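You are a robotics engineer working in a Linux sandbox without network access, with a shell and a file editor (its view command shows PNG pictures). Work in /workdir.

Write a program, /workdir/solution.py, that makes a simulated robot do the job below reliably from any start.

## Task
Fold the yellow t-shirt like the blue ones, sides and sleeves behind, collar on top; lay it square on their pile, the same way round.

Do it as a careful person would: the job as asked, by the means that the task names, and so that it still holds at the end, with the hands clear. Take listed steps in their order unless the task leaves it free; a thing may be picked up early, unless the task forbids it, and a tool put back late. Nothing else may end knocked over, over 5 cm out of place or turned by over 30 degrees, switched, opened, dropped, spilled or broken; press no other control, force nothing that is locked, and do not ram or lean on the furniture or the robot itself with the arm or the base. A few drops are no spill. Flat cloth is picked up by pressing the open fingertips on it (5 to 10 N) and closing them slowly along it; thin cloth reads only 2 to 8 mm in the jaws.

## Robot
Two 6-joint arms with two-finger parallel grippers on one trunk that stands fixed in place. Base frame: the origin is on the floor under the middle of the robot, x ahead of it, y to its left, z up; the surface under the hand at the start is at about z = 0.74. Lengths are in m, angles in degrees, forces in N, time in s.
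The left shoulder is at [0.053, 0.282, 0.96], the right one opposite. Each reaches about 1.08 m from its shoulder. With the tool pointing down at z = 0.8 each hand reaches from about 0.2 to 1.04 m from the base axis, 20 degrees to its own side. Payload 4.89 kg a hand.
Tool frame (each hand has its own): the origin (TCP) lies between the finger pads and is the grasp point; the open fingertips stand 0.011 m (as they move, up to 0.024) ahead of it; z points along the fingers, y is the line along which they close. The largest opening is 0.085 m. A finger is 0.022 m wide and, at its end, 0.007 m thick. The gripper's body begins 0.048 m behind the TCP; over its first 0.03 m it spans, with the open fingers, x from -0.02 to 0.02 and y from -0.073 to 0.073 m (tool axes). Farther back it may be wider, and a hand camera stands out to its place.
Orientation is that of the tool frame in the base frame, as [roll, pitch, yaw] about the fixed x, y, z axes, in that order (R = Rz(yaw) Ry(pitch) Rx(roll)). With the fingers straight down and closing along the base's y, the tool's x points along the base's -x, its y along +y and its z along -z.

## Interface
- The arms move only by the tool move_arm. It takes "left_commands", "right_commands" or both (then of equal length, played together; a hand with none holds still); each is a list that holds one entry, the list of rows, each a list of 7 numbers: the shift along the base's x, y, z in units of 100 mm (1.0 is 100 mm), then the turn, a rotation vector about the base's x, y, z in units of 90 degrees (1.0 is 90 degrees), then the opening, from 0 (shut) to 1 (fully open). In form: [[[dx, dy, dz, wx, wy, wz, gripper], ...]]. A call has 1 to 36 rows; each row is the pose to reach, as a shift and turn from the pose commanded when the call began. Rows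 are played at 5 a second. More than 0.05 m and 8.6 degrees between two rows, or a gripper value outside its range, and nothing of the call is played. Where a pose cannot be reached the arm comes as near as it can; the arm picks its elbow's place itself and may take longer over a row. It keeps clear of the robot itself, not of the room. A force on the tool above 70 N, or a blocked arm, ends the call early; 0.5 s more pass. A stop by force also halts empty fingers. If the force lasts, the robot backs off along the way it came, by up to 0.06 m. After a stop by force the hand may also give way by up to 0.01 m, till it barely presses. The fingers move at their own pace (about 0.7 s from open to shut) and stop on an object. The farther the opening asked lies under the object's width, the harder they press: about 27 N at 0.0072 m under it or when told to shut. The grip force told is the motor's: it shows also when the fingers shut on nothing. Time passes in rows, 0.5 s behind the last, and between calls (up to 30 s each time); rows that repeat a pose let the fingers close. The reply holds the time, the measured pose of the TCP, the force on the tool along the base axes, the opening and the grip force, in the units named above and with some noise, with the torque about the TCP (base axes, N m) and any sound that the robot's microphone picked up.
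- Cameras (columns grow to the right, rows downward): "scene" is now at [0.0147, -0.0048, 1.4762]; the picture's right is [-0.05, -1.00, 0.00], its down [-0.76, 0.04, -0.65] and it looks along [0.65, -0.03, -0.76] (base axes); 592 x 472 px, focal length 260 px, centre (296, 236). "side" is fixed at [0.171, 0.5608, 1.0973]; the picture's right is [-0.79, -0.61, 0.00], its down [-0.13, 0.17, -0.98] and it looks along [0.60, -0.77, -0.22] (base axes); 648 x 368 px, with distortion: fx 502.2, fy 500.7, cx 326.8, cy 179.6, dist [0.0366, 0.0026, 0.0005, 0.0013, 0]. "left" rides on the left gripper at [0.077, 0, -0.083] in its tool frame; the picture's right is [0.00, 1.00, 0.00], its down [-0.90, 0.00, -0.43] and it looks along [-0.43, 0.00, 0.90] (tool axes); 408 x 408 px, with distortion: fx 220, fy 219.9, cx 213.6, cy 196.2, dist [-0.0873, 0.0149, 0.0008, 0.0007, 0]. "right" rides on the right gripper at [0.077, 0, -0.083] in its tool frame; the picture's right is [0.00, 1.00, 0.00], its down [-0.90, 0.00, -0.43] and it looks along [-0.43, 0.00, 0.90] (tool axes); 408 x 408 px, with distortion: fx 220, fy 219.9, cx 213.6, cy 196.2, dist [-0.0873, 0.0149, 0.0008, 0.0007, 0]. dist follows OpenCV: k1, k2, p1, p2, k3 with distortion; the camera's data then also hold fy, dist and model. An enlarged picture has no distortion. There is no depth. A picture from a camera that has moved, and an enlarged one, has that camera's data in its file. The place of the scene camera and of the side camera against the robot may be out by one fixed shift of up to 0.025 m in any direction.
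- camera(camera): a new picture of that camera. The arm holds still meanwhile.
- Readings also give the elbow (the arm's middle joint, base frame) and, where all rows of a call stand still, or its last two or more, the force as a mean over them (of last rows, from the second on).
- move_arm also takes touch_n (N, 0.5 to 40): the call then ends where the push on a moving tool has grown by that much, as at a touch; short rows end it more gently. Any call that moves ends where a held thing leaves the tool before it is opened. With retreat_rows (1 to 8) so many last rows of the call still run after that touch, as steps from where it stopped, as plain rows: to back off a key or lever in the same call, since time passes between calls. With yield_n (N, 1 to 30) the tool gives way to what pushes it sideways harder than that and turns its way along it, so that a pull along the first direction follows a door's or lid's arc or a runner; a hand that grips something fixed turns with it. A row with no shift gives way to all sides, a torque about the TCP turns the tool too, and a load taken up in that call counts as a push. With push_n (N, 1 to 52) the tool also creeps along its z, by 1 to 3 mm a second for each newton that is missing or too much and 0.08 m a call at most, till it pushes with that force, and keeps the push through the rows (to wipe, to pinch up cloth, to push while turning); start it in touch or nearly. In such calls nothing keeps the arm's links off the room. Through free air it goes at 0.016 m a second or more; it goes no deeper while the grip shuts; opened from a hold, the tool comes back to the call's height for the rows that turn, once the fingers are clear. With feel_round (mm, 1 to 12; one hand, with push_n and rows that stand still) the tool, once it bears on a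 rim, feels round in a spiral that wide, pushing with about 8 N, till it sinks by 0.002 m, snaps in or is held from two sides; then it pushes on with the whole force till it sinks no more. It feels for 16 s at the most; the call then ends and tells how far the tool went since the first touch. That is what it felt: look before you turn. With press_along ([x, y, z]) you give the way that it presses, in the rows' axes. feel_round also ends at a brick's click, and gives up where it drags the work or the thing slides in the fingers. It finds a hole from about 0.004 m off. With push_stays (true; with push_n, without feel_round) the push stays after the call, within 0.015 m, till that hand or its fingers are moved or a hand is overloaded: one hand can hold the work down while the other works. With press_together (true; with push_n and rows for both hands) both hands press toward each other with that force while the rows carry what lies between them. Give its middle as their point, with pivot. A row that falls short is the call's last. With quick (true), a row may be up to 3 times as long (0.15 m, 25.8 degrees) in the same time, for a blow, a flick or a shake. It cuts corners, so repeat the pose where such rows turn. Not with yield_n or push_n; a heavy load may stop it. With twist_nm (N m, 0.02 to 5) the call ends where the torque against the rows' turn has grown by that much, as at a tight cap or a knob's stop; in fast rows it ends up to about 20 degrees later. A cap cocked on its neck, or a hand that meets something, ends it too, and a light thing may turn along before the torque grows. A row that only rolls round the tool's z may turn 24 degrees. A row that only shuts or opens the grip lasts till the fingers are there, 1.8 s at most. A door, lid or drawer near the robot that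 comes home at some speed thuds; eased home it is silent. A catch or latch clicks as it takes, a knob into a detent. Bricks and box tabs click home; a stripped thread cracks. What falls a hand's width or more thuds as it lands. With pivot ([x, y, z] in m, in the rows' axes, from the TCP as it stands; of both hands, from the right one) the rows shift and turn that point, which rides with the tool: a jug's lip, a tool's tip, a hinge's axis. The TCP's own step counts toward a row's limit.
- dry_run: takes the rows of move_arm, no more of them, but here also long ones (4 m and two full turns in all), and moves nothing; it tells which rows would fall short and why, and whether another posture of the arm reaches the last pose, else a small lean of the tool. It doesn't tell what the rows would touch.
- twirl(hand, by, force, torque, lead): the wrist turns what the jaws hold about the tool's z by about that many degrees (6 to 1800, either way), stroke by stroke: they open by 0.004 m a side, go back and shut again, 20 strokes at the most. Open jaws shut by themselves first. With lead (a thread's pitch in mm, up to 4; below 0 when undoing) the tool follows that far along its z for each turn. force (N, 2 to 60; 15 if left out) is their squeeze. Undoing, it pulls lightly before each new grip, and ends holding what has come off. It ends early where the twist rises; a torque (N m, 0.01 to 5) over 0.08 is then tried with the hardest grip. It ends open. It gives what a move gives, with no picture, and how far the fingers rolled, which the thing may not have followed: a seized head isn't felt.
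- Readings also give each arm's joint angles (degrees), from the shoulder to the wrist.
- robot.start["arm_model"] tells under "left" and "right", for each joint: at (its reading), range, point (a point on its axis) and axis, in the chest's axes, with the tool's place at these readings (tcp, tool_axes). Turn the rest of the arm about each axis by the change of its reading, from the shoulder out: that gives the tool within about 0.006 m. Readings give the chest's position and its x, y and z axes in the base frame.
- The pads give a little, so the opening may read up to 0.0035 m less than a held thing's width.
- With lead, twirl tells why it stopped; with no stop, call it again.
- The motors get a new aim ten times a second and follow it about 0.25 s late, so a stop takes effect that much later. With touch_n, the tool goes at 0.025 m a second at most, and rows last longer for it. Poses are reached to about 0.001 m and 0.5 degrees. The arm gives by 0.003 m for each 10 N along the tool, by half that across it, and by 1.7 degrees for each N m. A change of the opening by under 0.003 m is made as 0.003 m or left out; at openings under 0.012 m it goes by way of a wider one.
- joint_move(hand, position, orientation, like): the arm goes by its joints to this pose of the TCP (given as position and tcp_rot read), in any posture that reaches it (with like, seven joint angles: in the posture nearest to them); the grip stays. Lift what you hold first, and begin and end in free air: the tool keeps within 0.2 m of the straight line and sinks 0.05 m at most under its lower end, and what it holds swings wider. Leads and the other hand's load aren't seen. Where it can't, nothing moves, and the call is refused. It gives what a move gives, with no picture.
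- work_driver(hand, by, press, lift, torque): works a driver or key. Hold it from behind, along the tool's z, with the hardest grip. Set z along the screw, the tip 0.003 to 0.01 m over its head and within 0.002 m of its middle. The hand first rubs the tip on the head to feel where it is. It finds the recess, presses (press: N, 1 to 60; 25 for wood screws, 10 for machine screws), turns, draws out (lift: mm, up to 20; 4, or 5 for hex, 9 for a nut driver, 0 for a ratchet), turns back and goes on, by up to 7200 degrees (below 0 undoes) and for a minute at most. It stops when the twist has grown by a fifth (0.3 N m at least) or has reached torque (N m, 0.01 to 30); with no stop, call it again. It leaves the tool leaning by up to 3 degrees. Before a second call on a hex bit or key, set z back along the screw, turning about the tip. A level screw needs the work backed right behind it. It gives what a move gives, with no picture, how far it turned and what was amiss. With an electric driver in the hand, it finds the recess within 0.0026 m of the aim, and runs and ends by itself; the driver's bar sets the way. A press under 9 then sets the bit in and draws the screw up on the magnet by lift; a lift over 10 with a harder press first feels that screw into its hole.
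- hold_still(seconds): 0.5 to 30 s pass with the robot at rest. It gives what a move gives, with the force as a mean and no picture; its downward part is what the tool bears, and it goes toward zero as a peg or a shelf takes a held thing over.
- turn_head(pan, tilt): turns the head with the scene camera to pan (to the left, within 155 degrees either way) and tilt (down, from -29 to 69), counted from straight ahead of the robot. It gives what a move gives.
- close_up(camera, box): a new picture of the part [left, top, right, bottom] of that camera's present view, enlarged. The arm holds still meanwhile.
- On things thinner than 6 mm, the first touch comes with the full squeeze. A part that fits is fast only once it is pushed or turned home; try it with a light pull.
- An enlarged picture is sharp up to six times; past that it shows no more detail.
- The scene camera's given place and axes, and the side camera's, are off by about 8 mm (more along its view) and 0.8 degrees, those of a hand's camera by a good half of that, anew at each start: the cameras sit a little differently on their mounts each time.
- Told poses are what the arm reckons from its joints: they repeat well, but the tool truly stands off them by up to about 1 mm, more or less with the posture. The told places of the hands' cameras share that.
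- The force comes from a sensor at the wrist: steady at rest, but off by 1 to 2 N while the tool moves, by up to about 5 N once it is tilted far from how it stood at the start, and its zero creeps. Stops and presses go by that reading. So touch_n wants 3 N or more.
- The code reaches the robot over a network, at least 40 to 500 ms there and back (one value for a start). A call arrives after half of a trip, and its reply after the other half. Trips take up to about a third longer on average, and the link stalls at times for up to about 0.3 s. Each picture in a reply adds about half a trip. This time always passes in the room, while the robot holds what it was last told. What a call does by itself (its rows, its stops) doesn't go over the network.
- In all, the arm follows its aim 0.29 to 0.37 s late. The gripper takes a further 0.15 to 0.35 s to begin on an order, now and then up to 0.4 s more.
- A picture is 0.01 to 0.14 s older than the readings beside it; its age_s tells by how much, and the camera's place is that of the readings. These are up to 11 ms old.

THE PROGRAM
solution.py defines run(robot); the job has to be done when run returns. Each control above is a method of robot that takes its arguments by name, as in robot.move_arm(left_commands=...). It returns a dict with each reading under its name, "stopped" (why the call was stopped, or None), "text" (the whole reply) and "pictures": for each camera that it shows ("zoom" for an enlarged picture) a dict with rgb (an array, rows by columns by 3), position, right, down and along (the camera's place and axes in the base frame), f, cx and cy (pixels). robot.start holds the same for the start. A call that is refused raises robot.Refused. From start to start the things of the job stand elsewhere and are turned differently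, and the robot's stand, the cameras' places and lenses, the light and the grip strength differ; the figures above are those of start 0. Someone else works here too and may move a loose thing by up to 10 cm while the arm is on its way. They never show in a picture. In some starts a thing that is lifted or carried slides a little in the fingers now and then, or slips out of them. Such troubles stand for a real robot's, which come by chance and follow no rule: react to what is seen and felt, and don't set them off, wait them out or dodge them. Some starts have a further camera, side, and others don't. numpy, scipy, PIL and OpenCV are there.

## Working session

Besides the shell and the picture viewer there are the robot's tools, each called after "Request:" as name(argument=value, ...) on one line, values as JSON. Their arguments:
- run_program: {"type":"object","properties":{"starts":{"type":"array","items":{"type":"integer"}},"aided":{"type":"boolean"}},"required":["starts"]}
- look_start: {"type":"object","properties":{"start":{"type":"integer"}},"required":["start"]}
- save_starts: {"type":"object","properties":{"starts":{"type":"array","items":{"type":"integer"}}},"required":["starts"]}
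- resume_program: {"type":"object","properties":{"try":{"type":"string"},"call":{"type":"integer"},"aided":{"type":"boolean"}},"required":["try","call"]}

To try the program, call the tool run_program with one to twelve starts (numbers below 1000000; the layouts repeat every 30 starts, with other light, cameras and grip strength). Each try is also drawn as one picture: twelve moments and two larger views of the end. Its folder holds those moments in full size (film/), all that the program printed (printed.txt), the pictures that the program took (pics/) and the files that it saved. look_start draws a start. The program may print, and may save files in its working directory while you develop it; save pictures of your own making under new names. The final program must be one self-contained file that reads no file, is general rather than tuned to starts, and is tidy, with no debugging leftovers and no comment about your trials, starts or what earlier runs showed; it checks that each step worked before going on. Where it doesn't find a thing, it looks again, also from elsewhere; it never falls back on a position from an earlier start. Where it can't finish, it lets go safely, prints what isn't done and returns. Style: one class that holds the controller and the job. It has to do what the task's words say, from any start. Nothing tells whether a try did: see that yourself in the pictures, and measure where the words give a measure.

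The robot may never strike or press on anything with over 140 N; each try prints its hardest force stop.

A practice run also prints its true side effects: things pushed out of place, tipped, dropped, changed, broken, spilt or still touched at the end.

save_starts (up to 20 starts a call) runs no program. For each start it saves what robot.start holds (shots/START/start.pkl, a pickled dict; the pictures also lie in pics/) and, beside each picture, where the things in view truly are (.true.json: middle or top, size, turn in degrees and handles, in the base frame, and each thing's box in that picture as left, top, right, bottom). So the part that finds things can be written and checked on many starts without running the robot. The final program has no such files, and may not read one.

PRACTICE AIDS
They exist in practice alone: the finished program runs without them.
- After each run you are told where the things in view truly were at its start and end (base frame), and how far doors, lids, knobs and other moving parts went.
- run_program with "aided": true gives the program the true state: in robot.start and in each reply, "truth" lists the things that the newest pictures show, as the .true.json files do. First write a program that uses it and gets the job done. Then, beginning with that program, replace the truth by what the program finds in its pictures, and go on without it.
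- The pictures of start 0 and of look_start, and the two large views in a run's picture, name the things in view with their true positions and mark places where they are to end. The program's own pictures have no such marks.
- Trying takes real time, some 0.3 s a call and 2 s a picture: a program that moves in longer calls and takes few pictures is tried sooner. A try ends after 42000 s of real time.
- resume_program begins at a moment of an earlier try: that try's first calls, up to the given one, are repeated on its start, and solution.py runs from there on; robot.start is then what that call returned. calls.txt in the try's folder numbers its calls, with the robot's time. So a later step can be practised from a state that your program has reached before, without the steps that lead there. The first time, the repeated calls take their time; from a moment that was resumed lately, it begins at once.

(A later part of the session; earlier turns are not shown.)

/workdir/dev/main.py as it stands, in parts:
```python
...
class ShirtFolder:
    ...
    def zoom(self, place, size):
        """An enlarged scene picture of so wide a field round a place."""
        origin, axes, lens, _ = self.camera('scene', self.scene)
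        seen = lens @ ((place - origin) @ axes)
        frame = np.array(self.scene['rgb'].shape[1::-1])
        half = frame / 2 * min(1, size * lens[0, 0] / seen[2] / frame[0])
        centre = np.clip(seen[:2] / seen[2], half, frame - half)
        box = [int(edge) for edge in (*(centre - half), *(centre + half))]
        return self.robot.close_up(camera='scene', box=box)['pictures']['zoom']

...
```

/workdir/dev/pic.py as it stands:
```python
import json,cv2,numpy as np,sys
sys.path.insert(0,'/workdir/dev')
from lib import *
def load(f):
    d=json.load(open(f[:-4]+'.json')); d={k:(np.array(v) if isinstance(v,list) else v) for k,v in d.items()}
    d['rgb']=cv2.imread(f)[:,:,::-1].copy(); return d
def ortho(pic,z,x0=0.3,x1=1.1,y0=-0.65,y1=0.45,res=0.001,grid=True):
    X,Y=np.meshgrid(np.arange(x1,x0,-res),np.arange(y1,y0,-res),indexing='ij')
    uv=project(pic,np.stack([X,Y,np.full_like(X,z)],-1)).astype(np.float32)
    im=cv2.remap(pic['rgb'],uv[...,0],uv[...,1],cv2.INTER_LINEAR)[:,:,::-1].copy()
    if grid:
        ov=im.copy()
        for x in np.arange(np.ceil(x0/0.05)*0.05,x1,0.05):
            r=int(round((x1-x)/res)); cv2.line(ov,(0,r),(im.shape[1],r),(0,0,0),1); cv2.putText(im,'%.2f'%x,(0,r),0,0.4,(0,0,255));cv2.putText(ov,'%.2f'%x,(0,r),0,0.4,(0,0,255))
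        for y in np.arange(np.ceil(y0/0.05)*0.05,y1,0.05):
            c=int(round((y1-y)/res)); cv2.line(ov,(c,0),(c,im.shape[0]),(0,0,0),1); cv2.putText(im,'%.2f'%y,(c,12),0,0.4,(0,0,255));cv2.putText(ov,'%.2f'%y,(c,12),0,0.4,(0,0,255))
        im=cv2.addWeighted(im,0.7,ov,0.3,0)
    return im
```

```bash
cd /workdir && cmp solution.py dev/main.py && cmp solution.py runs/021_start8243/solution.py && cp dev/main.py dev/main_021.py && python dev/ev5.py 021 && cp dev/m.png dev/m1.png && python - <<'EOF'
import glob,cv2,numpy as np
ims=[]
for d in sorted(glob.glob('/workdir/runs/021_start*'),key=lambda d:int(d.split('start')[-1])):
    a=cv2.imread(sorted(glob.glob(d+'/film/*.png'))[-1]); h,w=a.shape[:2]
    a=cv2.resize(a[int(.25*h):int(.7*h),int(.45*w):int(.9*w)],(390,311),interpolation=cv2.INTER_CUBIC)
    cv2.putText(a,d.split('start')[-1],(3,14),0,0.5,(0,0,255),1); ims.append(a)
    c=open(d+'/calls.txt').read(); print(d.split('start')[-1],'close_ups',c.count('close_up'),'dry',c.count('dry_run'),end=' | ')
cv2.imwrite('/workdir/dev/m2.png',np.vstack([np.hstack(ims[i:i+4]) for i in range(0,12,4)]))
EOF
```

```text
   8243 dL +12 dW -0 dspan +15 | beyond pile: far +11 left +5 near +3 right +10 | turn -2.4 | span-W 19
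  14711 dL +10 dW -6 dspan +1 | beyond pile: far +12 left -9 near +1 right +11 | turn -2.1 | span-W 11
  28383 dL +10 dW +1 dspan +4 | beyond pile: far +9 left -2 near +3 right +6 | turn -1.4 | span-W 6
  36635 dL +14 dW +11 dspan +19 | beyond pile: far +7 left +11 near +9 right +8 | turn -1.4 | span-W 11
  62113 dL +11 dW +6 dspan +11 | beyond pile: far +11 left -2 near +4 right +14 | turn -3.4 | span-W 8
  85357 dL +17 dW +10 dspan +20 | beyond pile: far +14 left +11 near +5 right +10 | turn -1.5 | span-W 14
 131415 dL +15 dW -5 dspan +7 | beyond pile: far +8 left -1 near +5 right +8 | turn -2.6 | span-W 14
 271846 dL +11 dW -2 dspan +6 | beyond pile: far +3 left +4 near +9 right +1 | turn +0.0 | span-W 12
 314152 dL +8 dW +3 dspan +10 | beyond pile: far +6 left +7 near +2 right +3 | turn +0.5 | span-W 11
 577224 dL +8 dW +5 dspan +14 | beyond pile: far +11 left +6 near -3 right +7 | turn +0.1 | span-W 12
 662605 dL +16 dW -1 dspan +6 | beyond pile: far +13 left +1 near +2 right +5 | turn -0.4 | span-W 10
 918266 dL +12 dW -1 dspan +6 | beyond pile: far +6 left +3 near +5 right +3 | turn +0.3 | span-W 10
8243 close_ups 12 dry 4 | 14711 close_ups 12 dry 4 | 28383 close_ups 12 dry 4 | 36635 close_ups 12 dry 4 | 62113 close_ups 12 dry 4 | 85357 close_ups 12 dry 4 | 131415 close_ups 12 dry 4 | 271846 close_ups 12 dry 4 | 314152 close_ups 12 dry 4 | 577224 close_ups 12 dry 4 | 662605 close_ups 12 dry 4 | 918266 close_ups 12 dry 4 | 
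```

View /workdir/dev/m1.png

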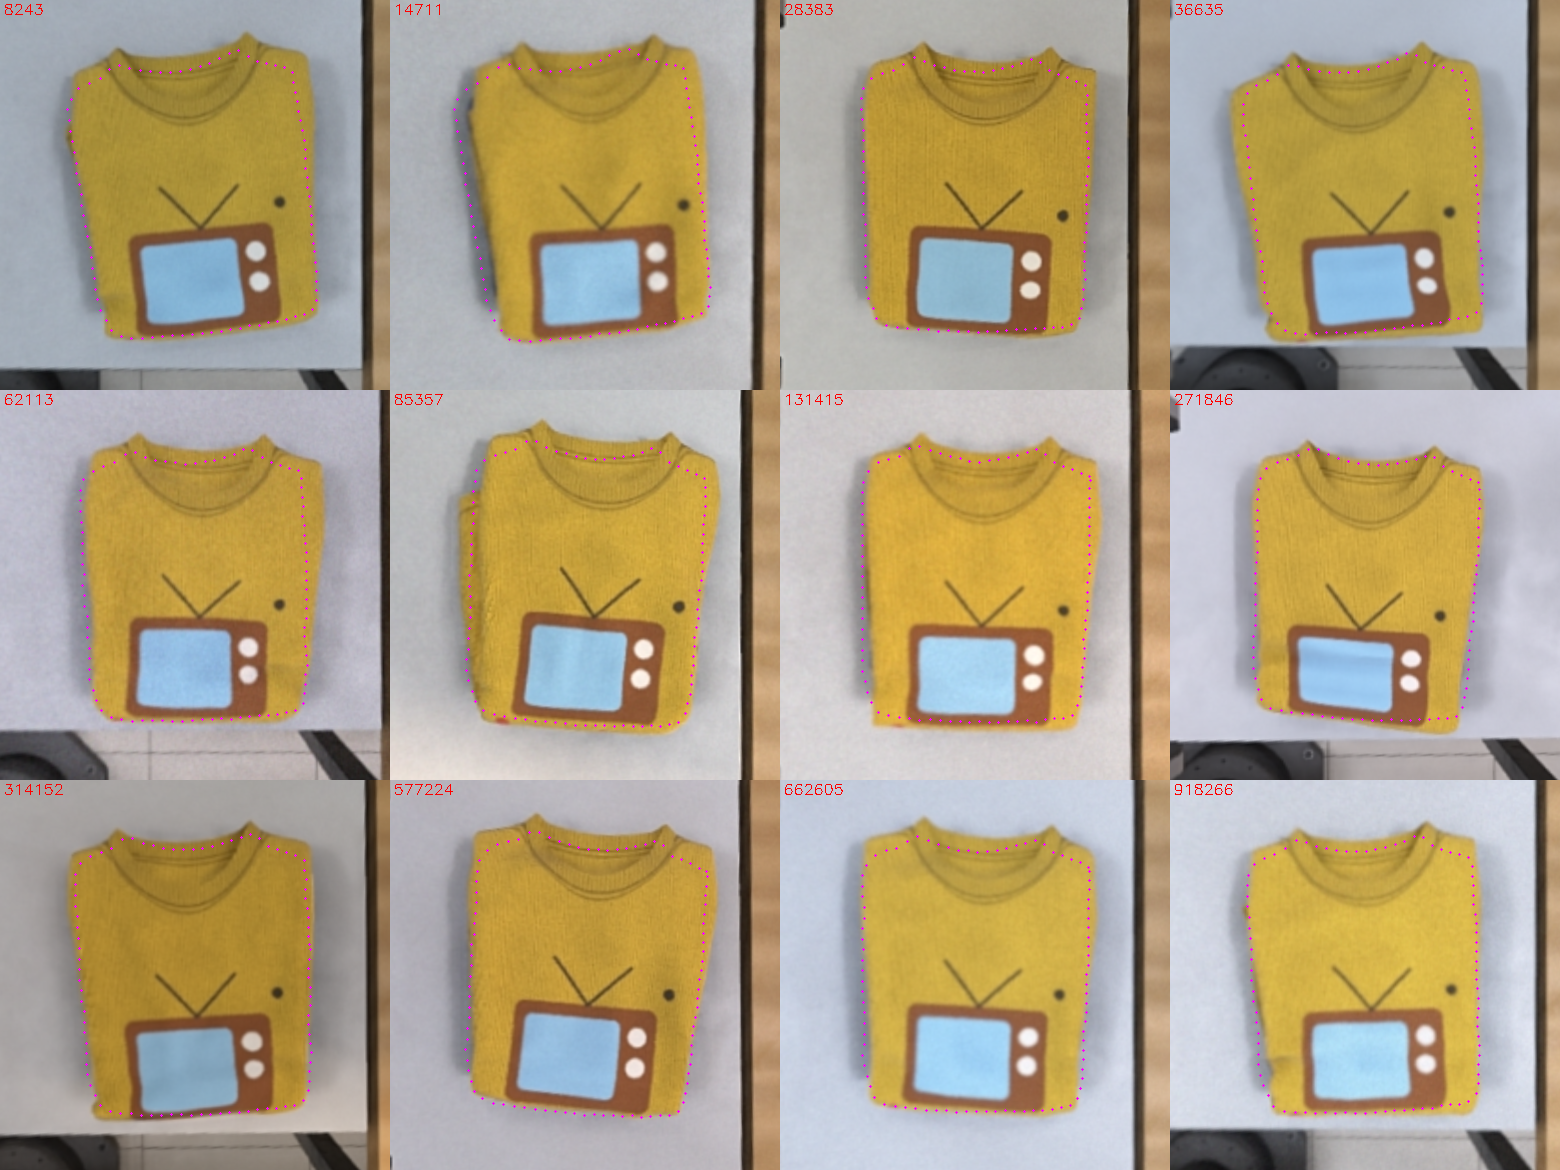

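View /workdir/dev/m2.png

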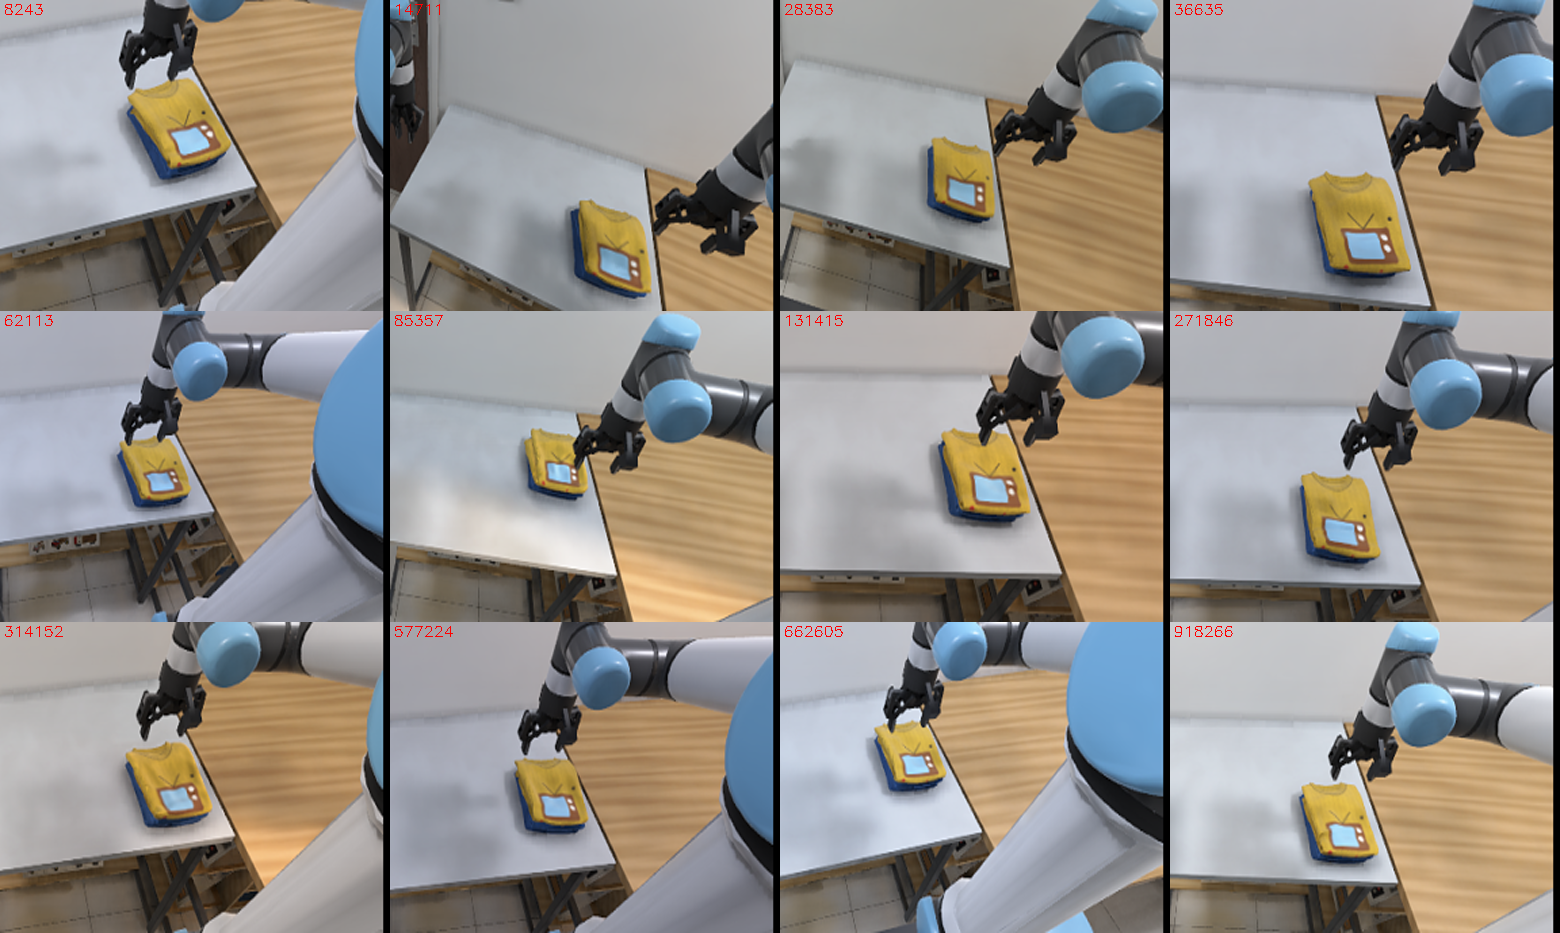

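```bash
cd /workdir && md5sum solution.py dev/main_021.py && wc -l solution.py && grep -nE "open\(|imwrite|pickle|truth|np\.save|np\.load|^class |^def " solution.py; python -m py_compile solution.py && echo compiled; ls; cat /tmp/t9.py | head -60; python /tmp/t9.py 021_start85357; ls -la dev/m.png
```

```text
b038eebdcbae8bac41a6c4e4750f5c70  solution.py
b038eebdcbae8bac41a6c4e4750f5c70  dev/main_021.py
751 solution.py
27:def unit(vector):
31:def turn(axis, degrees):
35:def heading(direction):
39:def at_height(point, z):
43:class ShirtFolder:
750:def run(robot):
compiled
__pycache__
dev
pics
runs
shots
solution.py
start0
import sys,glob;sys.path.insert(0,'/workdir/dev')
from pic import *
import main
F=main.ShirtFolder; f=F.__new__(F); f.errors={'right':np.zeros(6)}; rows=[]
for d in sys.argv[1:]:
    d='/workdir/runs/'+d; P=[load(x) for x in sorted(glob.glob(d+'/pics/*_right.png'))[1:]]; Z=sorted(glob.glob(d+'/pics/*_zoom.png')); ims=[]
    for p,z in((P[7],.754),(P[-2],.754),(P[-1],.795)):
        c=f.middle(f.ground('right',p,f.contour(p,'yellow'),z)); h=0.15
        im=cv2.resize(ortho(p,z,c[0]-h,c[0]+h,c[1]-h,c[1]+h,2*h/400,grid=False),(400,400))
        for k in range(0,400,20): cv2.line(im,(k,392),(k,400),(0,0,255))
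        ims.append(im)
    a=cv2.imread(Z[-1]); ims.append(cv2.resize(a,(502,400))); cv2.putText(ims[0],d[-7:],(3,14),0,0.5,(0,0,255),1); rows.append(np.hstack(ims))
cv2.imwrite('/workdir/dev/m.png',np.vstack(rows))
-rw-r--r-- 1 agent agent 897473 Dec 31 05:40 dev/m.png
```

View /workdir/dev/m.png

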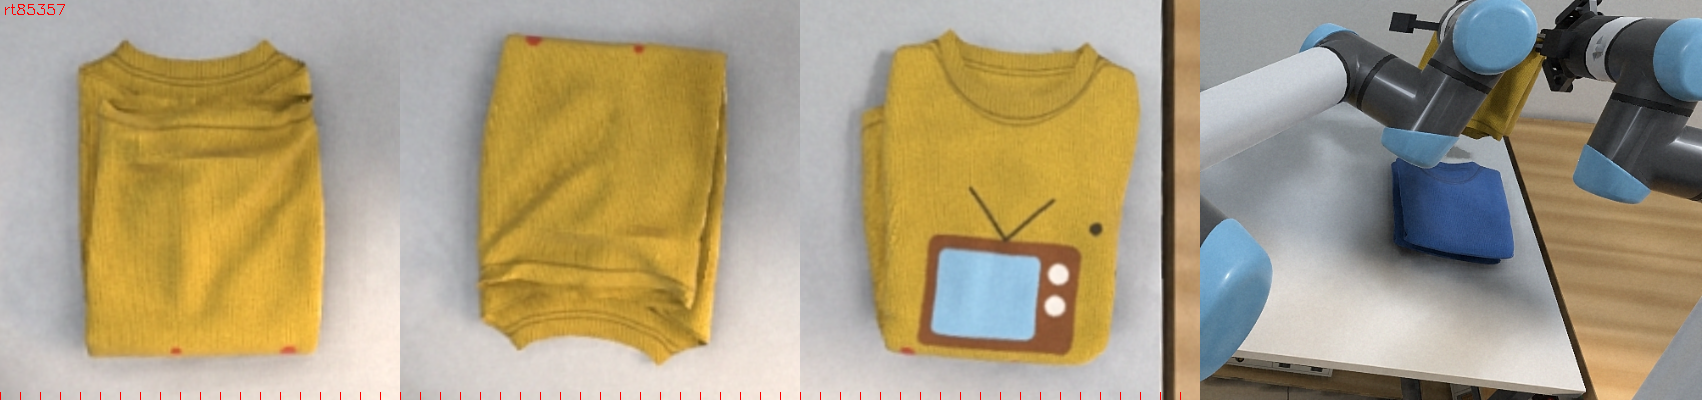

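```bash
cd /workdir && md5sum solution.py dev/main_021.py && ls runs | grep ^021 && tail -n 5 runs/021_start85357/printed.txt
```

```text
b038eebdcbae8bac41a6c4e4750f5c70  solution.py
b038eebdcbae8bac41a6c4e4750f5c70  dev/main_021.py
021_start131415
021_start14711
021_start271846
021_start28383
021_start314152
021_start36635
021_start577224
021_start62113
021_start662605
021_start8243
021_start85357
021_start918266
The yellow shirt lies folded on the pile.
```

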